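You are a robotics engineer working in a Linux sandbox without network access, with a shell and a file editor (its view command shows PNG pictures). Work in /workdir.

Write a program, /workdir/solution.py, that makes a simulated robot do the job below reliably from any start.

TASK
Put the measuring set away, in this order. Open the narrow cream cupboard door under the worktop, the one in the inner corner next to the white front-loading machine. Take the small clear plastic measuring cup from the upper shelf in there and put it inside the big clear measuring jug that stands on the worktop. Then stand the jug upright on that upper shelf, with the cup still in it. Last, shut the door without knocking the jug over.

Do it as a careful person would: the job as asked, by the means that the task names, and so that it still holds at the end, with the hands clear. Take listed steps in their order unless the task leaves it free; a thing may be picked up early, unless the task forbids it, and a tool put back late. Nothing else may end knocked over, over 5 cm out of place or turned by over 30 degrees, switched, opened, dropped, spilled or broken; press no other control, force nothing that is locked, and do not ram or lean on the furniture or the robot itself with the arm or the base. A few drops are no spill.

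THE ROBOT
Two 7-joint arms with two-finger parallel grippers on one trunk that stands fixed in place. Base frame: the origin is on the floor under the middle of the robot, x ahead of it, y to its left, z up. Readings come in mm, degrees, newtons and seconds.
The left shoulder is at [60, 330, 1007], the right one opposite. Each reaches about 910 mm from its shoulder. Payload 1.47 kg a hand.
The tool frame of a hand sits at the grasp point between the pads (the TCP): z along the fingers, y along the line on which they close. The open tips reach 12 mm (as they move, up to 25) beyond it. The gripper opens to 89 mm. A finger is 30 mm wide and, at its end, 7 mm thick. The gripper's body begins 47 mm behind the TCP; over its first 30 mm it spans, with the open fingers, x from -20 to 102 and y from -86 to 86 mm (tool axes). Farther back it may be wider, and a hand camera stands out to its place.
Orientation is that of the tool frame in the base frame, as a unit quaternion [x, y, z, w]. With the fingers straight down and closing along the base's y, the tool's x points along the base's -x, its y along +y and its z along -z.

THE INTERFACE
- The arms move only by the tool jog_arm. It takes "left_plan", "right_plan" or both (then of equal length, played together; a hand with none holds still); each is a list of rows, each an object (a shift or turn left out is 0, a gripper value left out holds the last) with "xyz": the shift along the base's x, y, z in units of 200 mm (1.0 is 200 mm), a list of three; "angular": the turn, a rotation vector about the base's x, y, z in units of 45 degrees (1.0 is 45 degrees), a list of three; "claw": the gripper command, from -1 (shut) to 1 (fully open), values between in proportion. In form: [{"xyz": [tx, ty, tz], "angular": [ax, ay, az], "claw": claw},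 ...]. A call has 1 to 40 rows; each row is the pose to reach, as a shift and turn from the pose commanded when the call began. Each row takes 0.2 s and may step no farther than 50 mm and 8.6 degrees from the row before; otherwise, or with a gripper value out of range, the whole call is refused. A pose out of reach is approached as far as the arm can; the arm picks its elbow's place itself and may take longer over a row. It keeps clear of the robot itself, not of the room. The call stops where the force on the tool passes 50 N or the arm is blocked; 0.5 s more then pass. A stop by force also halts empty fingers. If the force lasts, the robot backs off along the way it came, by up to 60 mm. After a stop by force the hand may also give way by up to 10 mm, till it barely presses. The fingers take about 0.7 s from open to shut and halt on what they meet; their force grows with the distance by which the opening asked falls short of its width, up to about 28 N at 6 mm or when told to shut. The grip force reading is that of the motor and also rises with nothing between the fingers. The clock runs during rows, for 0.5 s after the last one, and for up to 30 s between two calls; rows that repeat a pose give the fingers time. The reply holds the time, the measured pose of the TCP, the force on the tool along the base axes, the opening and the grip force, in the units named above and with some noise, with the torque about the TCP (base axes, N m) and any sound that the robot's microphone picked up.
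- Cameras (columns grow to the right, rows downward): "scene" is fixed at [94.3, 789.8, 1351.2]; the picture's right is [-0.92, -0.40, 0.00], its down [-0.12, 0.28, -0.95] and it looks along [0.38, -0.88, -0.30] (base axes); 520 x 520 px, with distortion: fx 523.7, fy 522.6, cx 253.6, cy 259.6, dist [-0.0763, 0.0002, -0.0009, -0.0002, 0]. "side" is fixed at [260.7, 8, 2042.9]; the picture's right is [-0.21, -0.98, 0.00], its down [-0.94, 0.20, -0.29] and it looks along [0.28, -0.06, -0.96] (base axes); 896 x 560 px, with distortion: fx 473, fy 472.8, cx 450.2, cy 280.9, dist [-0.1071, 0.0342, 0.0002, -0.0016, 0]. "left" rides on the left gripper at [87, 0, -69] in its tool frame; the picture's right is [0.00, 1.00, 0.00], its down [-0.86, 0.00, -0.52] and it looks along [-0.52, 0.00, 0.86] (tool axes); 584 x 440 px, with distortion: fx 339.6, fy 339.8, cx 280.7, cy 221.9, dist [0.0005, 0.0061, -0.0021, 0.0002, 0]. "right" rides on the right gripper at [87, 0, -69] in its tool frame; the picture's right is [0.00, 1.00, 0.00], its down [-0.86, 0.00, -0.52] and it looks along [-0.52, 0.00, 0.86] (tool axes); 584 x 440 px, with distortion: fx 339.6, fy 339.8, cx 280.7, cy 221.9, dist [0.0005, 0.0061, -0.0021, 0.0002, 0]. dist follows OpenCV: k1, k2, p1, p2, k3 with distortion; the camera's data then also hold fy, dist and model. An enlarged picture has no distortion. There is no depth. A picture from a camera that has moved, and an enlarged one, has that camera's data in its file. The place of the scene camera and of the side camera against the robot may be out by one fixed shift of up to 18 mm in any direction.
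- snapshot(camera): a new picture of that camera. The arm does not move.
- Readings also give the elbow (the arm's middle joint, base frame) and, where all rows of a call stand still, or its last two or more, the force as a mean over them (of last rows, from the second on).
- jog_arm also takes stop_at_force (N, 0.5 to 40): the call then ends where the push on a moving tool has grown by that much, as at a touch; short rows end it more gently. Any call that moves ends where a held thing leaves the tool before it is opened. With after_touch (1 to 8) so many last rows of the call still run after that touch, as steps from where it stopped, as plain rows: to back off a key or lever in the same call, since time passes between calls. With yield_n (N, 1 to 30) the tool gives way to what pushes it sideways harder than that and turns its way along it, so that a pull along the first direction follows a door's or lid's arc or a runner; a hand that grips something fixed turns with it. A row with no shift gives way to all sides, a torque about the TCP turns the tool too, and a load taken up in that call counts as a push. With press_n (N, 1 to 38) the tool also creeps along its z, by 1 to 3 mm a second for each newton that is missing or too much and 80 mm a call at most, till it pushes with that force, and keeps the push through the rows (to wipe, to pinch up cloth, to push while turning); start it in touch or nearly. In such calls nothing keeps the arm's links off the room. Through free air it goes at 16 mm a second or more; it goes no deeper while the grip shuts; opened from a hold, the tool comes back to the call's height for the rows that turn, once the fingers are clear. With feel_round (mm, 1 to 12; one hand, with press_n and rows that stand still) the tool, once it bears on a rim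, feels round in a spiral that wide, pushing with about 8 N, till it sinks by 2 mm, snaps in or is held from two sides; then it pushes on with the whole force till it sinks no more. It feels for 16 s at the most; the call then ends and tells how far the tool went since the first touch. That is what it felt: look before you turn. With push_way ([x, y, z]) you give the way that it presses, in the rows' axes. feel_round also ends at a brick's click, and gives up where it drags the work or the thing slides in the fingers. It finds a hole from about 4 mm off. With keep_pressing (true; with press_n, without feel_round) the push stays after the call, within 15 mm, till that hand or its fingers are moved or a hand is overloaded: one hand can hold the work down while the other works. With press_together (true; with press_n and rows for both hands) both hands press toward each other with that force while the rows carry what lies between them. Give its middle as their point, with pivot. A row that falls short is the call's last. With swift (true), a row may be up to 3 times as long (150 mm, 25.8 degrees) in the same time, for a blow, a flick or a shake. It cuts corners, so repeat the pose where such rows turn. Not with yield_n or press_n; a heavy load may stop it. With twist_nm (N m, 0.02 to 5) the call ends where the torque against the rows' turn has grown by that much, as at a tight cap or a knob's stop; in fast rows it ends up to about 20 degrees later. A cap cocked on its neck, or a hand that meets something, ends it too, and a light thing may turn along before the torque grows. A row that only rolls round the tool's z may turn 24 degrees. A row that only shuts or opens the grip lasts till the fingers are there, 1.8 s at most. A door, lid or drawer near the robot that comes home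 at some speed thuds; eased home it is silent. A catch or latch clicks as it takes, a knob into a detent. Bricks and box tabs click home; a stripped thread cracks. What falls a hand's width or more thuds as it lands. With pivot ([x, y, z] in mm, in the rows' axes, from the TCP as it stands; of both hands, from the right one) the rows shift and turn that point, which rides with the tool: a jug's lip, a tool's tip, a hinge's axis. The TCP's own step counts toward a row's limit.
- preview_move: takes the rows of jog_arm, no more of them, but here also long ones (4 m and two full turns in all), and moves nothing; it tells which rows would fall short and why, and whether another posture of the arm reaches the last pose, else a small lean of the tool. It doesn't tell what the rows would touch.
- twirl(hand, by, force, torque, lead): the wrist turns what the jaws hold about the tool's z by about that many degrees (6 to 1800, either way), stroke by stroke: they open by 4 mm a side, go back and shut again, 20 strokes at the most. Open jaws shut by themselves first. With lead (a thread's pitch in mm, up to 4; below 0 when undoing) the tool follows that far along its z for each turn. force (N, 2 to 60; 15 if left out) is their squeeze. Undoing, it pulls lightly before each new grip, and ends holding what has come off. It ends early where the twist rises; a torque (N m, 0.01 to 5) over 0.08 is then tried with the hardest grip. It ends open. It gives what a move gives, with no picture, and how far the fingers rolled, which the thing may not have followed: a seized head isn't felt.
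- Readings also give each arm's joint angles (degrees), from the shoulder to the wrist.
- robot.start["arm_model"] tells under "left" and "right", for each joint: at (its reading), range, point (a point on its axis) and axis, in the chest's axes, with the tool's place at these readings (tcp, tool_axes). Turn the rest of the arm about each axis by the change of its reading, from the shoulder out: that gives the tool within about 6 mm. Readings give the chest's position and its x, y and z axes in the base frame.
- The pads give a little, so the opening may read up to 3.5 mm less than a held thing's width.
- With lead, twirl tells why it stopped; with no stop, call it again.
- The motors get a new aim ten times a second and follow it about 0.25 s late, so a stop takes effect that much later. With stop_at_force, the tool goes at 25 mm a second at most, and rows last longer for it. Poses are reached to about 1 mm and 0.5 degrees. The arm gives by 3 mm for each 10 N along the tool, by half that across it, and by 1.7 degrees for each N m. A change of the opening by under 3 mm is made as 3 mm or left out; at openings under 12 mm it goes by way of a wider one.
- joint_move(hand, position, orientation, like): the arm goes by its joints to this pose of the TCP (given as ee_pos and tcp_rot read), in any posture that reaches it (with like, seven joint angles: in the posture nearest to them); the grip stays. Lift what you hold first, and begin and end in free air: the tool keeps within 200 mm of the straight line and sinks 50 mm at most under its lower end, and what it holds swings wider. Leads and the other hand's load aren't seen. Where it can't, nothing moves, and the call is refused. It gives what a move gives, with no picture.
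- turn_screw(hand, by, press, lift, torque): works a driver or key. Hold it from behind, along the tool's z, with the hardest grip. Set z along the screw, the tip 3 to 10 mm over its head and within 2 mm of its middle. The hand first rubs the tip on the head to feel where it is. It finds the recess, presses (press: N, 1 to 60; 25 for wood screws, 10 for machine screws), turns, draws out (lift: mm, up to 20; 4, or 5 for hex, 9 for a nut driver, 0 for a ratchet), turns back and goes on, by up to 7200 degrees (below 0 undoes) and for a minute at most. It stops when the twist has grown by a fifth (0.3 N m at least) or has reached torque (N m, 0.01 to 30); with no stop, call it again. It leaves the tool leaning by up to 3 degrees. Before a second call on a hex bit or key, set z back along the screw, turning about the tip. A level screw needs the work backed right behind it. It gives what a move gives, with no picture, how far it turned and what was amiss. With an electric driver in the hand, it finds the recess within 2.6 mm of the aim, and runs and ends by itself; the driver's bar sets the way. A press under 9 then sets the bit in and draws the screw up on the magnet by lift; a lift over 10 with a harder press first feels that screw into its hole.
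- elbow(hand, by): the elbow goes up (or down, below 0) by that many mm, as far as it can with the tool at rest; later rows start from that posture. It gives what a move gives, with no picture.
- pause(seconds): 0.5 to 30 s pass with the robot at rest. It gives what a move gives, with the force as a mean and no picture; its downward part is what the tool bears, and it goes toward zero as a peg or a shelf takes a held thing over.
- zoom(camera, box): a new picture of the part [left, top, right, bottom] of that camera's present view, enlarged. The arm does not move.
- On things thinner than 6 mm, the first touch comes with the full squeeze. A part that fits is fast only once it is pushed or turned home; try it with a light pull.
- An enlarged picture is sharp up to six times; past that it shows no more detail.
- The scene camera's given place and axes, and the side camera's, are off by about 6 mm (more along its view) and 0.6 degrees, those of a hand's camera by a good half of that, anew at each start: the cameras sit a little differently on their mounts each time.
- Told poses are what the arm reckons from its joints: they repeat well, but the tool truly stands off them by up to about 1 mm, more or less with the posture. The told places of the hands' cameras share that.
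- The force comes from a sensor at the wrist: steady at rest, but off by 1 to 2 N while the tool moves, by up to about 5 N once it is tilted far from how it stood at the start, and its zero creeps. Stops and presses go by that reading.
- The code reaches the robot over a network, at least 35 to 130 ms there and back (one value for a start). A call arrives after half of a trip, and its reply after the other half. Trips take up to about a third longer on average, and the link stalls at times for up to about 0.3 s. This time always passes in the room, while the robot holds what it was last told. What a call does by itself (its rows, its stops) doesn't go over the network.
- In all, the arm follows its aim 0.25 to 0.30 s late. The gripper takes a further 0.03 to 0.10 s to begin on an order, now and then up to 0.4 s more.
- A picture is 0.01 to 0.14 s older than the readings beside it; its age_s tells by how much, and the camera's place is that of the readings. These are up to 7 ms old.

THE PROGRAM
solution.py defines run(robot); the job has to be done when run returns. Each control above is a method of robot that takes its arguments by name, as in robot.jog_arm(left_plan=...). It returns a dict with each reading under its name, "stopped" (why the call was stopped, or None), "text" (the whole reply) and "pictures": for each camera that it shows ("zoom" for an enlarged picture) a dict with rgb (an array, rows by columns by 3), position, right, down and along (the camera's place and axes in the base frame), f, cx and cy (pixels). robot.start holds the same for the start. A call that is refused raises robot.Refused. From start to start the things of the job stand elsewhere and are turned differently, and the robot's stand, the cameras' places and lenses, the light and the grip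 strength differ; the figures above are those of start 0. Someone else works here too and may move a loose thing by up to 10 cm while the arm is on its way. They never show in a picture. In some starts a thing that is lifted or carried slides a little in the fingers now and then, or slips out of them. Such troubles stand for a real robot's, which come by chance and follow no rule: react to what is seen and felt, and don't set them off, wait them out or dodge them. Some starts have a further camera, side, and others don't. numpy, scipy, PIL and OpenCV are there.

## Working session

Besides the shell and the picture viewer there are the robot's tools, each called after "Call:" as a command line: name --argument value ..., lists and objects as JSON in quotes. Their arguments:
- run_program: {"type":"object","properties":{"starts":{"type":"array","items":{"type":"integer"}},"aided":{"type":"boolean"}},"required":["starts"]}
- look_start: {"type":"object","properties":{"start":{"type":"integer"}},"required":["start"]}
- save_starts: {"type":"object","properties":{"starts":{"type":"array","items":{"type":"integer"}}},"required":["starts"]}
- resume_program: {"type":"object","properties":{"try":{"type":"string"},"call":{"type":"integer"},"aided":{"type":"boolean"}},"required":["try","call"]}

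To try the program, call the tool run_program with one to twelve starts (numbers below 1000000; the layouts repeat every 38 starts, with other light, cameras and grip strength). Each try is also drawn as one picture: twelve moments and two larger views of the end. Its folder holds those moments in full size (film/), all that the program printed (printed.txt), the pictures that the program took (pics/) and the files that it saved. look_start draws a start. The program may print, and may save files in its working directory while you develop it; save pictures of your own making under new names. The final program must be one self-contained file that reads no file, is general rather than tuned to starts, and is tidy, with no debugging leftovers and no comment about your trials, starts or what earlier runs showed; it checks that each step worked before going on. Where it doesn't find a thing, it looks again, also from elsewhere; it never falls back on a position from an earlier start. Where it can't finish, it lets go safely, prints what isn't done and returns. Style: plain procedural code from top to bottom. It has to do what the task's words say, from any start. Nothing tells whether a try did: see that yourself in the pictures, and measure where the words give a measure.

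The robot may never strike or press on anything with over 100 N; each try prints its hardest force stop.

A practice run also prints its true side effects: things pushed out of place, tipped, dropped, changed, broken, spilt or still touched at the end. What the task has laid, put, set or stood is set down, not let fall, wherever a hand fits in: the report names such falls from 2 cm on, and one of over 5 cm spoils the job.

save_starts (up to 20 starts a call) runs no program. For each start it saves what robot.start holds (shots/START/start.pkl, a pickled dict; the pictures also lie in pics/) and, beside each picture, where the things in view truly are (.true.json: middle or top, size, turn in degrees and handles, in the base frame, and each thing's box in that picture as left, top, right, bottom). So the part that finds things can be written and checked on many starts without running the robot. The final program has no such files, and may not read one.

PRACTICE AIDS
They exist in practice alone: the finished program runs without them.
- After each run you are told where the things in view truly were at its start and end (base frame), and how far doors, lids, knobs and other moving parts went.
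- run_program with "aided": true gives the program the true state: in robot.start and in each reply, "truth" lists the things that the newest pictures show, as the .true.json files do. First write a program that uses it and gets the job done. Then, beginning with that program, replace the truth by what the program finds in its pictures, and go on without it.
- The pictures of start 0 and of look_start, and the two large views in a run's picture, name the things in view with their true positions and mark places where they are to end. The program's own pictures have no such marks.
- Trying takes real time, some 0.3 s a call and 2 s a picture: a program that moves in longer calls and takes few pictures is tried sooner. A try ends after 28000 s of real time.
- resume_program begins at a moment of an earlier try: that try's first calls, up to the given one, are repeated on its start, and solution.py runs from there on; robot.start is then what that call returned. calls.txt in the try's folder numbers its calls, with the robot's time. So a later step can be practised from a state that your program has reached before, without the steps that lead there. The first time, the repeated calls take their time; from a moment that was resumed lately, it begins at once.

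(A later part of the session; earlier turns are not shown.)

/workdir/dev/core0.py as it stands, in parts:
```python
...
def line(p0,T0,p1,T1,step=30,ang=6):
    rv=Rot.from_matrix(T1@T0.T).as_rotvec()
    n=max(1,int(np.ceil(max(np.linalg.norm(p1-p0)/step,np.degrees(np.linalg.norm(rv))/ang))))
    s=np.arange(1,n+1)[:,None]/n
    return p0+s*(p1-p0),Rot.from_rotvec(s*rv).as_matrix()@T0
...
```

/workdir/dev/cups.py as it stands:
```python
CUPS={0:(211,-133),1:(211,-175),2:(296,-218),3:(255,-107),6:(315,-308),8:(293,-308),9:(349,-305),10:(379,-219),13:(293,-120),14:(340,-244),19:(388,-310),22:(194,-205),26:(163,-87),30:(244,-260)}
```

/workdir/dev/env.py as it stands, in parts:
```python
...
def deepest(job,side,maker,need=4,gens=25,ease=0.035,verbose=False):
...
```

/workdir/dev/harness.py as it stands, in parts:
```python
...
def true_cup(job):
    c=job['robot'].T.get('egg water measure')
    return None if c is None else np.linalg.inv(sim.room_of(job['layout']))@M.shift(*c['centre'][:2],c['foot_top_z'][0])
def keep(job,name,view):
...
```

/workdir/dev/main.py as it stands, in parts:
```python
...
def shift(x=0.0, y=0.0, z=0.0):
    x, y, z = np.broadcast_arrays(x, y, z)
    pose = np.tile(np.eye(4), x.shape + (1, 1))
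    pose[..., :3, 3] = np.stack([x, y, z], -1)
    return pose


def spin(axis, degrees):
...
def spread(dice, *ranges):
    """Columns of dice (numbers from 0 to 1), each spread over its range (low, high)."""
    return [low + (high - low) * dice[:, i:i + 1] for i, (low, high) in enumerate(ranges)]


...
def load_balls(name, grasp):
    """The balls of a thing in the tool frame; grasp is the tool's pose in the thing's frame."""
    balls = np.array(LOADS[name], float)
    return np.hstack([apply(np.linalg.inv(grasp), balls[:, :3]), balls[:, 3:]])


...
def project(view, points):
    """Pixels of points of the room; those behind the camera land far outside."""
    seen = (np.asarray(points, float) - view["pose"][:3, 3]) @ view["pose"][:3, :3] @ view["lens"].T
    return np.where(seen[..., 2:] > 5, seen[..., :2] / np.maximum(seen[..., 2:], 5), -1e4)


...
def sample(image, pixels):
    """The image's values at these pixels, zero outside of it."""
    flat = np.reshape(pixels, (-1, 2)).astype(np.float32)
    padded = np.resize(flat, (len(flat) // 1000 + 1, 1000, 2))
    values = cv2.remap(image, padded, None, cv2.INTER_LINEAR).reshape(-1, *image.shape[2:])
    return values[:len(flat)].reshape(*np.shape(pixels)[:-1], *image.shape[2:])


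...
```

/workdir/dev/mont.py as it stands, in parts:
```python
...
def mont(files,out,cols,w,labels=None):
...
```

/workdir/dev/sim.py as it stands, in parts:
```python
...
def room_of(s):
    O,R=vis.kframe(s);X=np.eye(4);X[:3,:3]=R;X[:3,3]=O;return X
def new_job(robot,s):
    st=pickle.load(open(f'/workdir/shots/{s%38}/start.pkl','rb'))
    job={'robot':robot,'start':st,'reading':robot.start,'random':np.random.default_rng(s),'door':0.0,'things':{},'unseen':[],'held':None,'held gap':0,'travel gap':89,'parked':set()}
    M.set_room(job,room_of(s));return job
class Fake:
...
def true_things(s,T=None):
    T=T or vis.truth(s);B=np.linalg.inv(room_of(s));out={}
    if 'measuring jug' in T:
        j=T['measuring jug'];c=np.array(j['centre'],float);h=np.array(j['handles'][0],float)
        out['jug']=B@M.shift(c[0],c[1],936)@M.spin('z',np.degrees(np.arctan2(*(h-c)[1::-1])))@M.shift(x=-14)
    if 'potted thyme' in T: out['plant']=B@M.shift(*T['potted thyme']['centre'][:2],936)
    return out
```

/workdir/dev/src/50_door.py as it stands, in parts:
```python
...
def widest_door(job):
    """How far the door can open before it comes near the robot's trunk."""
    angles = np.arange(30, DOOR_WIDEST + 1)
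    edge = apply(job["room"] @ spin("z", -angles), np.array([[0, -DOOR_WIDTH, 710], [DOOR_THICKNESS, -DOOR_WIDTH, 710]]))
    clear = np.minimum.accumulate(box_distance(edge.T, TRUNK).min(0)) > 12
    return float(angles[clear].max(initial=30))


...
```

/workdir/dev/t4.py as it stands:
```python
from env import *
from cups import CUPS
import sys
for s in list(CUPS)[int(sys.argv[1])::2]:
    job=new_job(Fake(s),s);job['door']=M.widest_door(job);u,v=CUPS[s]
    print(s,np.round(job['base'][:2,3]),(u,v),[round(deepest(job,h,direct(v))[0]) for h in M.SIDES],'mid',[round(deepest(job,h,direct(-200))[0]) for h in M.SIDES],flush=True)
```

Call:
run_program --starts '[24,25,27,28,29,31,32,33,34,35,36,37]' --aided true

```text
start 24: the program ran to its end; ended at 98 s after 38 calls; force stops 0; side effects: none; picture: runs/015_start24/film.png
truly, at the start (base frame, mm): corner cupboard door middle [675.0, -120.0, 530.0], turned to 0.0 degrees (shut 0.0, open 72.0); measuring jug middle [715.0, -209.0, 1008.0], turned -89.0 degrees
truly, at the end (base frame, mm): corner cupboard door middle [675.0, -120.0, 530.0], turned to -0.0 degrees (shut 0.0, open 72.0); egg water measure middle [762.0, -178.0, 571.0], turned 124.0 degrees; measuring jug middle [715.0, -209.0, 1008.0], turned -89.0 degrees; tumble dryer start button middle [732.0, 90.0, 762.0], slid to -0.0 (shut 0.0, open 2.0); tumble dryer power button middle [690.0, 133.0, 762.0], slid to -0.0 (shut 0.0, open 2.0); tumble dryer programme dial middle [567.0, 244.0, 778.0], turned to -0.0 degrees (shut 0.0, open 300.0)
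truly, parts that move: corner cupboard door turns from 0 (shut) to 72 (open) degrees: 0 at the start, 0 to 70.7 on the way, -0 at the end; tumble dryer programme dial turns from 0 (shut) to 300 (open) degrees: -0 at the start, -0 to -0 on the way, -0 at the end; tumble dryer start button slides from 0 (shut) to 2 (open) mm: -0 at the start, -0 to -0 on the way, -0 at the end; tumble dryer power button slides from 0 (shut) to 2 (open) mm: -0 at the start, -0 to -0 on the way, -0 at the end; tumble dryer door turns from 0 (shut) to 100 (open) degrees: 0 at the start, 0 to 0 on the way, 0 at the end

start 25: the program ran to its end; ended at 102 s after 39 calls; force stops 0; side effects: none; picture: runs/015_start25/film.png
truly, at the start (base frame, mm): corner cupboard door middle [604.0, -190.0, 530.0], turned to 0.0 degrees (shut 0.0, open 72.0); measuring jug middle [823.0, -220.0, 1008.0], turned 7.0 degrees
truly, at the end (base frame, mm): corner cupboard door middle [604.0, -190.0, 530.0], turned to -0.0 degrees (shut 0.0, open 72.0); egg water measure middle [829.0, -331.0, 571.0], turned 166.0 degrees; measuring jug middle [823.0, -220.0, 1008.0], turned 7.0 degrees; top corner cupboard shelf top [823.0, -408.0, 533.0], turned -135.0 degrees; tumble dryer programme dial middle [497.0, 173.0, 778.0], turned to -0.0 degrees (shut 0.0, open 300.0); potted thyme middle [718.0, -482.0, 1046.0], turned -135.0 degrees
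truly, parts that move: corner cupboard door turns from 0 (shut) to 72 (open) degrees: 0 at the start, 0 to 69.9 on the way, -0 at the end; tumble dryer start button slides from 0 (shut) to 2 (open) mm: -0 at the start, -0 to -0 on the way, -0 at the end; tumble dryer power button slides from 0 (shut) to 2 (open) mm: -0 at the start, -0 to -0 on the way, -0 at the end; tumble dryer programme dial turns from 0 (shut) to 300 (open) degrees: -0 at the start, -0 to -0 on the way, -0 at the end; tumble dryer door turns from 0 (shut) to 100 (open) degrees: 0 at the start, 0 to 0 on the way, 0 at the end

start 27: the program ran to its end; ended at 98 s after 38 calls; force stops 0; side effects: none; picture: runs/015_start27/film.png
truly, at the start (base frame, mm): corner cupboard door middle [604.0, -120.0, 530.0], turned to 0.0 degrees (shut 0.0, open 72.0); measuring jug middle [802.0, -134.0, 1008.0], turned 5.0 degrees
truly, at the end (base frame, mm): corner cupboard door middle [604.0, -120.0, 530.0], turned to -0.0 degrees (shut 0.0, open 72.0); egg water measure middle [871.0, -311.0, 571.0], turned 47.0 degrees; measuring jug middle [802.0, -134.0, 1008.0], turned 5.0 degrees; top corner cupboard shelf top [823.0, -337.0, 533.0], turned -135.0 degrees; tumble dryer start button middle [662.0, 90.0, 762.0], slid to -0.0 (shut 0.0, open 2.0); tumble dryer programme dial middle [497.0, 244.0, 778.0], turned to -0.0 degrees (shut 0.0, open 300.0)
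truly, parts that move: corner cupboard door turns from 0 (shut) to 72 (open) degrees: 0 at the start, 0 to 69.7 on the way, -0 at the end; tumble dryer start button slides from 0 (shut) to 2 (open) mm: -0 at the start, -0 to -0 on the way, -0 at the end; tumble dryer power button slides from 0 (shut) to 2 (open) mm: -0 at the start, -0 to -0 on the way, -0 at the end; tumble dryer programme dial turns from 0 (shut) to 300 (open) degrees: -0 at the start, -0 to -0 on the way, -0 at the end; tumble dryer door turns from 0 (shut) to 100 (open) degrees: 0 at the start, 0 to 0 on the way, 0 at the end

start 28: the program ran to its end; ended at 96 s after 38 calls; force stops 0; side effects: none; picture: runs/015_start28/film.png
truly, at the start (base frame, mm): corner cupboard door middle [675.0, -49.0, 530.0], turned to 0.0 degrees (shut 0.0, open 72.0); measuring jug middle [734.0, -178.0, 1008.0], turned 89.0 degrees
truly, at the end (base frame, mm): corner cupboard door middle [675.0, -49.0, 530.0], turned to -0.0 degrees (shut 0.0, open 72.0); egg water measure middle [883.0, -174.0, 571.0], turned -56.0 degrees; measuring jug middle [734.0, -178.0, 1008.0], turned 89.0 degrees; top corner cupboard shelf top [893.0, -267.0, 533.0], turned -135.0 degrees; tumble dryer start button middle [732.0, 161.0, 762.0], slid to -0.0 (shut 0.0, open 2.0); tumble dryer programme dial middle [567.0, 315.0, 778.0], turned to -0.0 degrees (shut 0.0, open 300.0)
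truly, parts that move: corner cupboard door turns from 0 (shut) to 72 (open) degrees: 0 at the start, 0 to 69.7 on the way, -0 at the end; tumble dryer start button slides from 0 (shut) to 2 (open) mm: -0 at the start, -0 to -0 on the way, -0 at the end; tumble dryer power button slides from 0 (shut) to 2 (open) mm: -0 at the start, -0 to -0 on the way, -0 at the end; tumble dryer programme dial turns from 0 (shut) to 300 (open) degrees: -0 at the start, -0 to -0 on the way, -0 at the end; tumble dryer door turns from 0 (shut) to 100 (open) degrees: 0 at the start, 0 to 0 on the way, 0 at the end

start 29: the program ran to its end; ended at 91 s after 38 calls; force stops 0; side effects: none; picture: runs/015_start29/film.png
truly, at the start (base frame, mm): corner cupboard door middle [640.0, -84.0, 530.0], turned to 0.0 degrees (shut 0.0, open 72.0); measuring jug middle [653.0, -185.0, 1008.0], turned -62.0 degrees
truly, at the end (base frame, mm): corner cupboard door middle [640.0, -84.0, 530.0], turned to -0.0 degrees (shut 0.0, open 72.0); egg water measure middle [657.0, -199.0, 571.0], turned -111.0 degrees; measuring jug middle [653.0, -185.0, 1008.0], turned -62.0 degrees; top corner cupboard shelf top [858.0, -302.0, 533.0], turned -135.0 degrees; tumble dryer start button middle [697.0, 126.0, 762.0], slid to -0.0 (shut 0.0, open 2.0); tumble dryer power button middle [655.0, 168.0, 762.0], slid to -0.0 (shut 0.0, open 2.0); tumble dryer programme dial middle [532.0, 279.0, 778.0], turned to -0.0 degrees (shut 0.0, open 300.0)
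truly, parts that move: corner cupboard door turns from 0 (shut) to 72 (open) degrees: 0 at the start, 0 to 69.7 on the way, -0 at the end; tumble dryer programme dial turns from 0 (shut) to 300 (open) degrees: -0 at the start, -0 to -0 on the way, -0 at the end; tumble dryer power button slides from 0 (shut) to 2 (open) mm: -0 at the start, -0 to -0 on the way, -0 at the end; tumble dryer start button slides from 0 (shut) to 2 (open) mm: -0 at the start, -0 to -0 on the way, -0 at the end; washing machine start button slides from 0 (shut) to 2 (open) mm: -0 at the start, -0 to -0 on the way, -0 at the end; tumble dryer door turns from 0 (shut) to 100 (open) degrees: 0 at the start, 0 to 0 on the way, 0 at the end

start 31: the program ran to its end; ended at 100 s after 38 calls; force stops 0; side effects: none; picture: runs/015_start31/film.png
truly, at the start (base frame, mm): corner cupboard door middle [675.0, -120.0, 530.0], turned to 0.0 degrees (shut 0.0, open 72.0); measuring jug middle [708.0, -277.0, 1008.0], turned -52.0 degrees
truly, at the end (base frame, mm): corner cupboard door middle [675.0, -120.0, 530.0], turned to -0.0 degrees (shut 0.0, open 72.0); egg water measure middle [887.0, -308.0, 571.0], turned -137.0 degrees; measuring jug middle [708.0, -277.0, 1008.0], turned -52.0 degrees; top corner cupboard shelf top [893.0, -337.0, 533.0], turned -135.0 degrees; tumble dryer start button middle [732.0, 90.0, 762.0], slid to -0.0 (shut 0.0, open 2.0); tumble dryer power button middle [690.0, 133.0, 762.0], slid to -0.0 (shut 0.0, open 2.0); tumble dryer programme dial middle [567.0, 244.0, 778.0], turned to -0.0 degrees (shut 0.0, open 300.0)
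truly, parts that move: corner cupboard door turns from 0 (shut) to 72 (open) degrees: 0 at the start, 0 to 69.6 on the way, -0 at the end; tumble dryer programme dial turns from 0 (shut) to 300 (open) degrees: -0 at the start, -0 to -0 on the way, -0 at the end; tumble dryer power button slides from 0 (shut) to 2 (open) mm: -0 at the start, -0 to -0 on the way, -0 at the end; tumble dryer start button slides from 0 (shut) to 2 (open) mm: -0 at the start, -0 to -0 on the way, -0 at the end; tumble dryer door turns from 0 (shut) to 100 (open) degrees: 0 at the start, 0 to 0 on the way, 0 at the end; kettle switch turns from 0 (shut) to 14 (open) degrees: 0 at the start, 0 to 0 on the way, 0 at the end

start 32: the program ran to its end; ended at 106 s after 41 calls; force stops 0; side effects: none; picture: runs/015_start32/film.png
truly, at the start (base frame, mm): corner cupboard door middle [604.0, -120.0, 530.0], turned to 0.0 degrees (shut 0.0, open 72.0); measuring jug middle [624.0, -352.0, 1008.0], turned 96.0 degrees
truly, at the end (base frame, mm): corner cupboard door middle [604.0, -120.0, 530.0], turned to -0.0 degrees (shut 0.0, open 72.0); egg water measure middle [696.0, -416.0, 571.0], turned -15.0 degrees; measuring jug middle [624.0, -352.0, 1008.0], turned 96.0 degrees; tumble dryer start button middle [662.0, 90.0, 762.0], slid to -0.0 (shut 0.0, open 2.0); tumble dryer programme dial middle [497.0, 244.0, 778.0], turned to -0.0 degrees (shut 0.0, open 300.0)
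truly, parts that move: corner cupboard door turns from 0 (shut) to 72 (open) degrees: 0 at the start, 0 to 69.9 on the way, -0 at the end; tumble dryer power button slides from 0 (shut) to 2 (open) mm: -0 at the start, -0 to -0 on the way, -0 at the end; tumble dryer start button slides from 0 (shut) to 2 (open) mm: -0 at the start, -0 to -0 on the way, -0 at the end; tumble dryer programme dial turns from 0 (shut) to 300 (open) degrees: -0 at the start, -0 to -0 on the way, -0 at the end; dishwasher door turns from 0 (shut) to 88 (open) degrees: -0 at the start, -0 to -0 on the way, -0 at the end; tumble dryer door turns from 0 (shut) to 100 (open) degrees: 0 at the start, 0 to 0 on the way, 0 at the end

start 33: the program ran to its end; ended at 97 s after 38 calls; force stops 0; side effects: none; picture: runs/015_start33/film.png
truly, at the start (base frame, mm): corner cupboard door middle [675.0, -49.0, 530.0], turned to 0.0 degrees (shut 0.0, open 72.0); measuring jug middle [760.0, -251.0, 1008.0], turned 21.0 degrees
truly, at the end (base frame, mm): corner cupboard door middle [675.0, -49.0, 530.0], turned to -0.0 degrees (shut 0.0, open 72.0); egg water measure middle [798.0, -131.0, 571.0], turned -173.0 degrees; measuring jug middle [760.0, -251.0, 1008.0], turned 21.0 degrees; top corner cupboard shelf top [893.0, -267.0, 533.0], turned -135.0 degrees; tumble dryer start button middle [732.0, 161.0, 762.0], slid to -0.0 (shut 0.0, open 2.0); tumble dryer power button middle [690.0, 204.0, 762.0], slid to -0.0 (shut 0.0, open 2.0); tumble dryer programme dial middle [567.0, 315.0, 778.0], turned to -0.0 degrees (shut 0.0, open 300.0)
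truly, parts that move: corner cupboard door turns from 0 (shut) to 72 (open) degrees: 0 at the start, 0 to 69.9 on the way, -0 at the end; tumble dryer power button slides from 0 (shut) to 2 (open) mm: -0 at the start, -0 to -0 on the way, -0 at the end; tumble dryer start button slides from 0 (shut) to 2 (open) mm: -0 at the start, -0 to -0 on the way, -0 at the end; tumble dryer programme dial turns from 0 (shut) to 300 (open) degrees: -0 at the start, -0 to -0 on the way, -0 at the end; tumble dryer door turns from 0 (shut) to 100 (open) degrees: 0 at the start, 0 to 0 on the way, 0 at the end

start 34: the program ran to its end; ended at 86 s after 38 calls; force stops 0; side effects: none; picture: runs/015_start34/film.png
truly, at the start (base frame, mm): corner cupboard door middle [604.0, -190.0, 530.0], turned to 0.0 degrees (shut 0.0, open 72.0); measuring jug middle [722.0, -229.0, 1008.0], turned 14.0 degrees
truly, at the end (base frame, mm): corner cupboard door middle [604.0, -190.0, 530.0], turned to -0.0 degrees (shut 0.0, open 72.0); egg water measure middle [706.0, -275.0, 571.0], turned -126.0 degrees; measuring jug middle [722.0, -229.0, 1008.0], turned 14.0 degrees; top corner cupboard shelf top [823.0, -408.0, 533.0], turned -135.0 degrees; tumble dryer start button middle [662.0, 20.0, 762.0], slid to -0.0 (shut 0.0, open 2.0); tumble dryer power button middle [619.0, 62.0, 762.0], slid to -0.0 (shut 0.0, open 2.0); tumble dryer programme dial middle [497.0, 173.0, 778.0], turned to -0.0 degrees (shut 0.0, open 300.0)
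truly, parts that move: corner cupboard door turns from 0 (shut) to 72 (open) degrees: 0 at the start, 0 to 70.1 on the way, -0 at the end; tumble dryer programme dial turns from 0 (shut) to 300 (open) degrees: -0 at the start, -0 to -0 on the way, -0 at the end; tumble dryer power button slides from 0 (shut) to 2 (open) mm: -0 at the start, -0 to -0 on the way, -0 at the end; tumble dryer start button slides from 0 (shut) to 2 (open) mm: -0 at the start, -0 to -0 on the way, -0 at the end; tumble dryer door turns from 0 (shut) to 100 (open) degrees: 0 at the start, 0 to 0 on the way, 0 at the end

start 35: the program ran to its end; ended at 98 s after 39 calls; force stops 0; side effects: none; picture: runs/015_start35/film.png
truly, at the start (base frame, mm): corner cupboard door middle [604.0, -190.0, 530.0], turned to 0.0 degrees (shut 0.0, open 72.0); measuring jug middle [781.0, -214.0, 1008.0], turned 87.0 degrees
truly, at the end (base frame, mm): corner cupboard door middle [604.0, -190.0, 530.0], turned to -0.0 degrees (shut 0.0, open 72.0); egg water measure middle [864.0, -332.0, 571.0], turned -157.0 degrees; measuring jug middle [781.0, -214.0, 1008.0], turned 87.0 degrees; tumble dryer start button middle [662.0, 20.0, 762.0], slid to -0.0 (shut 0.0, open 2.0); tumble dryer programme dial middle [497.0, 173.0, 778.0], turned to -0.0 degrees (shut 0.0, open 300.0)
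truly, parts that move: corner cupboard door turns from 0 (shut) to 72 (open) degrees: 0 at the start, 0 to 70.5 on the way, -0 at the end; tumble dryer programme dial turns from 0 (shut) to 300 (open) degrees: -0 at the start, -0 to -0 on the way, -0 at the end; tumble dryer power button slides from 0 (shut) to 2 (open) mm: -0 at the start, -0 to -0 on the way, -0 at the end; tumble dryer door turns from 0 (shut) to 100 (open) degrees: 0 at the start, 0 to 0 on the way, 0 at the end; tumble dryer start button slides from 0 (shut) to 2 (open) mm: -0 at the start, -0 to -0 on the way, -0 at the end

start 36: the program ran to its end; ended at 96 s after 39 calls; force stops 0; side effects: none; picture: runs/015_start36/film.png
truly, at the start (base frame, mm): corner cupboard door middle [675.0, -120.0, 530.0], turned to 0.0 degrees (shut 0.0, open 72.0); measuring jug middle [746.0, -149.0, 1008.0], turned -110.0 degrees
truly, at the end (base frame, mm): corner cupboard door middle [675.0, -120.0, 530.0], turned to -0.0 degrees (shut 0.0, open 72.0); egg water measure middle [888.0, -194.0, 571.0], turned -111.0 degrees; measuring jug middle [746.0, -149.0, 1008.0], turned -110.0 degrees; tumble dryer start button middle [732.0, 90.0, 762.0], slid to -0.0 (shut 0.0, open 2.0); tumble dryer power button middle [690.0, 133.0, 762.0], slid to -0.0 (shut 0.0, open 2.0); tumble dryer programme dial middle [568.0, 244.0, 778.0], turned to -0.0 degrees (shut 0.0, open 300.0)
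truly, parts that move: corner cupboard door turns from 0 (shut) to 72 (open) degrees: 0 at the start, 0 to 69.4 on the way, -0 at the end; tumble dryer programme dial turns from 0 (shut) to 300 (open) degrees: -0 at the start, -0 to -0 on the way, -0 at the end; tumble dryer power button slides from 0 (shut) to 2 (open) mm: -0 at the start, -0 to -0 on the way, -0 at the end; tumble dryer start button slides from 0 (shut) to 2 (open) mm: -0 at the start, -0 to -0 on the way, -0 at the end; tumble dryer door turns from 0 (shut) to 100 (open) degrees: 0 at the start, 0 to 0 on the way, 0 at the end

start 37: the program ran to its end; ended at 104 s after 38 calls; force stops 0; side effects: none; picture: runs/015_start37/film.png
truly, at the start (base frame, mm): corner cupboard door middle [604.0, -120.0, 530.0], turned to 0.0 degrees (shut 0.0, open 72.0); measuring jug middle [678.0, -332.0, 1008.0], turned -9.0 degrees
truly, at the end (base frame, mm): corner cupboard door middle [604.0, -120.0, 530.0], turned to -0.0 degrees (shut 0.0, open 72.0); egg water measure middle [650.0, -299.0, 571.0], turned 168.0 degrees; measuring jug middle [678.0, -332.0, 1008.0], turned -9.0 degrees; top corner cupboard shelf top [823.0, -337.0, 533.0], turned -135.0 degrees; tumble dryer start button middle [662.0, 90.0, 762.0], slid to -0.0 (shut 0.0, open 2.0); tumble dryer power button middle [619.0, 133.0, 762.0], slid to -0.0 (shut 0.0, open 2.0); tumble dryer programme dial middle [497.0, 244.0, 778.0], turned to -0.0 degrees (shut 0.0, open 300.0)
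truly, parts that move: corner cupboard door turns from 0 (shut) to 72 (open) degrees: 0 at the start, 0 to 70.7 on the way, -0 at the end; tumble dryer power button slides from 0 (shut) to 2 (open) mm: -0 at the start, -0 to -0 on the way, -0 at the end; tumble dryer start button slides from 0 (shut) to 2 (open) mm: -0 at the start, -0 to -0 on the way, -0 at the end; tumble dryer programme dial turns from 0 (shut) to 300 (open) degrees: -0 at the start, -0 to -0 on the way, -0 at the end; tumble dryer door turns from 0 (shut) to 100 (open) degrees: 0 at the start, 0 to 0 on the way, 0 at the end
```

```bash
cd /workdir; python3 - <<'E'
import glob,re
C={0:(211,-133)};P={0:(194,-436),1:(420,-425)}
for d in sorted(glob.glob('runs/01[2-5]_*')):
    t=open(d+'/printed.txt').read();s=int(d.split('start')[1])
    m=re.search(r'CUP \d+ \[(.*?)\]',t)
    if m: C[s]=tuple(round(float(x)) for x in m.group(1).split()[:2])
    m=re.search(r'PLANT \[(.*?)\]',t)
    if m: P[s]=tuple(round(float(x)) for x in m.group(1).split()[:2])
    h=re.search(r'HOME \[(.*?)\]',t)
    if h: print(s,h.group(1).split()[0],re.findall(r'heard: (\w+)',t),t.count('None'),end=' | ')
open('dev/cups.py','w').write(f'CUPS={dict(sorted(C.items()))}\nPLANTS={dict(sorted(P.items()))}\n')
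print(len(C),len(P))
E
cd dev; sed -i "s/,'mid',\[round(deepest(job,h,direct(-200))\[0\]) for h in M.SIDES\]//" t4.py
export OMP_NUM_THREADS=1; (python3 t4.py 0 > /tmp/a & python3 t4.py 1 > /tmp/b; wait); cat /tmp/a /tmp/b | sort -n | python3 -c "
import sys,re
for l in sys.stdin:
    n=[int(x) for x in re.findall(r'-?\d+',l)];print(l.strip(),'spare',max(n[5:7])-n[3])"
```

```text
11 -0.6 ['click'] 0 | 12 -1.2 ['click'] 0 | 15 -0.6 ['click'] 0 | 16 -0.8 ['click'] 0 | 17 -0.6 ['click'] 0 | 18 0.2 ['click'] 0 | 20 -1. ['click'] 0 | 21 -2. ['click'] 0 | 23 -0.5 ['click'] 0 | 4 -0.5 ['click'] 0 | 5 -1. ['click'] 0 | 7 -1.2 ['click'] 0 | 24 -0.3 ['click'] 0 | 25 -0.9 ['click'] 0 | 27 -1.4 ['click'] 0 | 28 -0.8 ['click'] 0 | 29 -0.4 ['click'] 0 | 31 0. ['click'] 0 | 32 -0.9 ['click'] 0 | 33 -0.8 ['click'] 0 | 34 -1.4 ['click'] 0 | 35 -0.7 ['click'] 0 | 36 -1.3 ['click'] 0 | 37 -1.6 ['click'] 0 | 38 38
0 [-505. -526.] (211, -133) [112, 300] spare 89
1 [-555. -476.] (211, -175) [69, 335] spare 124
2 [-705. -626.] (296, -218) [-999, 122] spare -174
3 [-555. -476.] (255, -108) [63, 296] spare 41
4 [-505. -526.] (148, -123) [111, 293] spare 145
5 [-505. -526.] (296, -106) [108, 281] spare -15
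6 [-605. -525.] (315, -308) [17, 285] spare -30
7 [-555. -476.] (293, -89) [58, 284] spare -9
8 [-505. -526.] (293, -308) [116, 333] spare 40
9 [-505. -725.] (349, -306) [95, 74] spare -254
10 [-505. -526.] (379, -219) [120, 330] spare -49
11 [-555. -476.] (119, -50) [-999, -999] spare -1118
12 [-505. -625.] (328, -281) [118, 256] spare -72
13 [-605. -525.] (293, -120) [264, -999] spare -29
14 [-555. -476.] (340, -244) [69, 355] spare 15
15 [-505. -526.] (209, -319) [16, 10] spare -193
16 [-505. -526.] (337, -127) [112, 296] spare -41
17 [-505. -526.] (222, -315) [19, 14] spare -203
18 [-505. -526.] (351, -224) [120, 333] spare -18
19 [-555. -626.] (388, -310) [55, 64] spare -324
20 [-555. -476.] (200, -194) [71, 343] spare 143
21 [-555. -626.] (97, -105) [31, 117] spare 20
22 [-655. -475.] (194, -205) [-999, 283] spare 89
23 [-605. -525.] (308, -306) [19, 284] spare -24
24 [-554. -576.] (110, -163) [60, 246] spare 136
25 [-555. -476.] (265, -124) [63, 308] spare 43
26 [-505. -525.] (163, -87) [362, -999] spare 199
27 [-505. -526.] (331, -130) [112, 298] spare -33
28 [-505. -625.] (242, -124) [87, 185] spare -57
29 [-505. -576.] (100, -252) [119, 294] spare 194
30 [-554. -576.] (244, -260) [69, 281] spare 37
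31 [-554. -576.] (291, -166) [59, 248] spare -43
32 [-505. -526.] (281, -328) [20, 0] spare -261
33 [-505. -625.] (152, -153) [97, 210] spare 58
34 [-555. -476.] (139, -171) [70, 333] spare 194
35 [-555. -476.] (291, -100) [61, 290] spare -1
36 [-555. -575.] (210, -84) [40, 167] spare -43
37 [-505. -526.] (166, -278) [119, 336] spare 170
```

```bash
cd /workdir/dev; cat > data.py <<'E'
from sim import *
import glob,cv2,mont
def views(name,runs='*'):
    for f in sorted(glob.glob(f'/workdir/runs/{runs}/v*_{name}.pkl')):
        v=pickle.load(open(f,'rb'));v['file']=f;yield v
def true_jug(v): return true_things(v['layout'],v['truth'])['jug']
def true_cup(v):
    c=v['truth']['egg water measure'];return np.linalg.inv(room_of(v['layout']))@M.shift(*c['centre'][:2],c['foot_top_z'][0])
def plane(v,X,a,b,ra,rb,fix,res=0.3,g=10):
    A=np.arange(ra[0],ra[1],res);B=np.arange(rb[1],rb[0],-res);P=np.full((len(B),len(A),3),float(fix));P[...,a]=A[None];P[...,b]=B[:,None]
    im=M.sample(v['rgb'],M.project(v,P@X[:3,:3].T+X[:3,3]))[:,:,::-1].copy();o=im.copy()
    for k in range(-1000,1000,g):
        x=int((k-ra[0])/res);y=int((rb[1]-k)/res);c=(255,0,0) if k%(5*g)==0 else (255,255,0)
        cv2.line(o,(x,0),(x,9999),c,1);cv2.line(o,(0,y),(9999,y),c,1)
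    im=cv2.addWeighted(im,.85,o,.15,0)
    for k in range(-1000,1000,5*g):
        cv2.putText(im,str(k),(int((k-ra[0])/res),12),0,.45,(0,0,255),1);cv2.putText(im,str(k),(0,int((rb[1]-k)/res)),0,.45,(0,0,255),1)
    return im
E
python3 - <<'E'
from data import *
L=[]
for v in views('jugfar'):
    X=true_jug(v);c=np.linalg.inv(X)@v['pose'];d=c[:3,3]-[0,0,72];L.append((abs(d[0])/np.linalg.norm(d),d[2]/np.linalg.norm(d),v,X))
L.sort(key=lambda e:e[0])
ims=[plane(v,X,0,2,(-100,120),(-20,170),0) for a,b,v,X in L[:2]]
L.sort(key=lambda e:-e[1])
ims+=[plane(v,X,0,1,(-100,120),(-95,95),145) for a,b,v,X in L[:2]]
mont.mont(ims,'m1.png',2,733)
E
```

```text
(no output)
```

View /workdir/dev/m1.png

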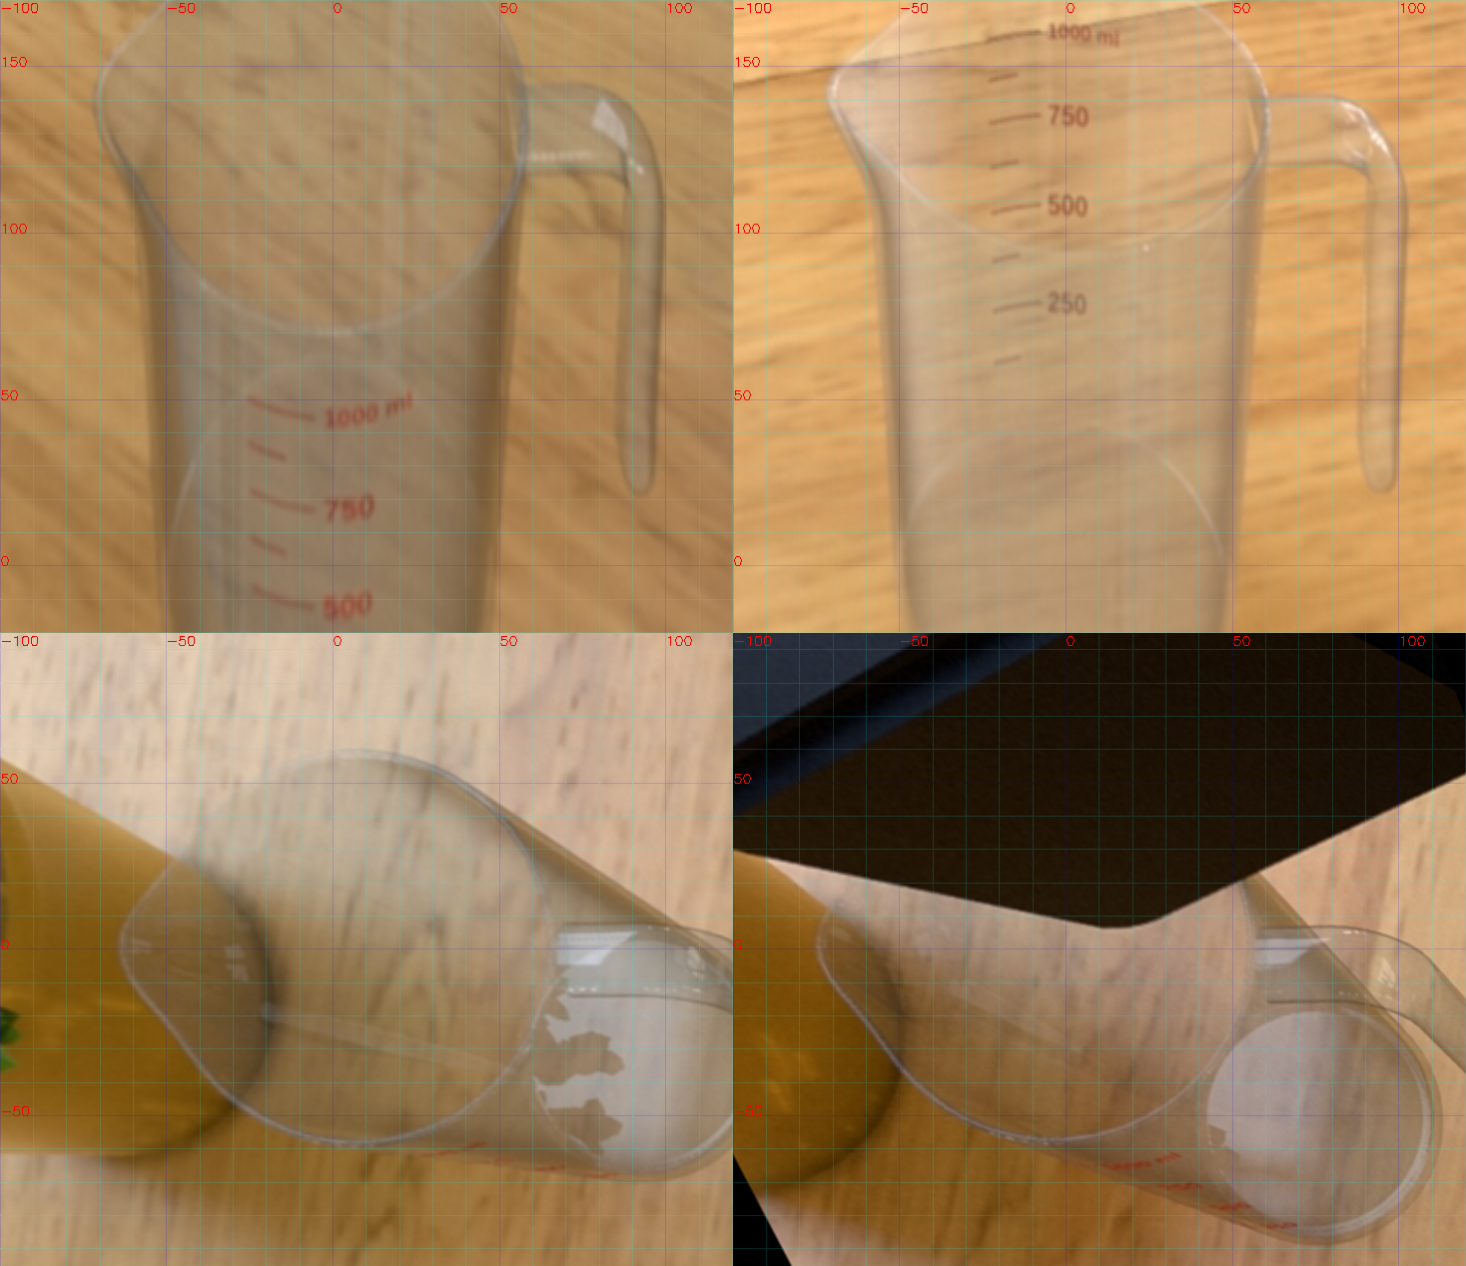

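```bash
cd /workdir/dev; cat > t5.py <<'E'
from env import *
from cups import CUPS
import sys
ring=lambda r,z,b,n:[((r-b)*np.cos(a),(r-b)*np.sin(a),z,b) for a in np.arange(n)*2*np.pi/n]
M.LOADS['jug']=ring(60,139,6,14)+ring(49,6,6,12)+[(0,0,75,55),(-66,0,136,6),(90,0,122,14),(93,0,34,10)]
def cloche(v,p,h,flip):
    G=M.shift(95,0,h)@M.aim(180,p,flip)@M.shift(z=-6)
    def maker(d):
        u,yaw,tilt,roll=[x[:,0] for x in M.spread(d,(100,560),(-30,40),(5,45),(-10,10))]
        J=M.shift(u,v,585)@M.spin('z',yaw)@M.shift(x=26)@M.spin('y',tilt)@M.spin('x',roll)@M.spin('y',180)@M.shift(72,0,-142)
        return J@G,u,20,M.load_balls('jug',G)
    return maker
def hook(v,phi,lean):
    G=M.spin('z',phi)@M.shift(59,0,140)@M.aim(-90*np.sign(phi),90-lean)
    def maker(d):
        u,yaw,tilt,roll=[x[:,0] for x in M.spread(d,(100,560),(-50,60),(-12,8),(-6,6))]
        J=M.shift(u,v,605)@M.spin('z',yaw)@M.spin('y',tilt)@M.spin('x',roll)@M.shift(-97,0,-24)
        return J@G,u,6,M.load_balls('jug',G)
    return maker
for s in [2,9,19,12,10,13,28,36,6,31][int(sys.argv[1])::2]:
    job=new_job(Fake(s),s);job['door']=M.widest_door(job);u,v=CUPS[s]
    f=lambda m:[round(deepest(job,h,m,gens=18)[0]-u) for h in (M.SIDES if s in(9,13,19) else ['right'])]
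    print(s,(u,v),'cloche',[f(cloche(v,*a)) for a in((10,75,0),(0,75,0),(0,42,180),(-25,42,180))],'hook',[f(hook(v,*a)) for a in((-95,55),(95,55),(-95,68),(95,68))],flush=True)
E
export OMP_NUM_THREADS=1; (python3 t5.py 0 > /tmp/a & python3 t5.py 1 > /tmp/b; wait); cat /tmp/a /tmp/b | sort -n
```

```text
2 (296, -218) cloche [[7], [12], [20], [4]] hook [[11], [-16], [18], [-13]]
6 (315, -308) cloche [[-32], [-1314], [29], [-158]] hook [[88], [98], [146], [118]]
9 (349, -306) cloche [[-134, -1348], [-124, -1348], [-114, -1348], [-100, -1348]] hook [[-76, -125], [-109, -210], [-82, -152], [-111, -1348]]
10 (379, -219) cloche [[110], [114], [127], [106]] hook [[20], [113], [125], [113]]
12 (328, -281) cloche [[86], [90], [98], [13]] hook [[54], [27], [94], [71]]
13 (293, -120) cloche [[136, -1292], [139, -190], [148, -174], [149, -174]] hook [[135, -176], [144, -184], [145, -181], [140, -184]]
19 (388, -310) cloche [[-214, -1387], [-200, -1387], [-189, -1387], [-179, -162]] hook [[-150, -28], [-184, -49], [-152, 13], [-181, -40]]
28 (242, -124) cloche [[139], [144], [155], [100]] hook [[116], [124], [150], [116]]
31 (291, -166) cloche [[128], [133], [141], [93]] hook [[96], [119], [140], [121]]
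36 (210, -84) cloche [[176], [178], [188], [172]] hook [[138], [179], [185], [171]]
```

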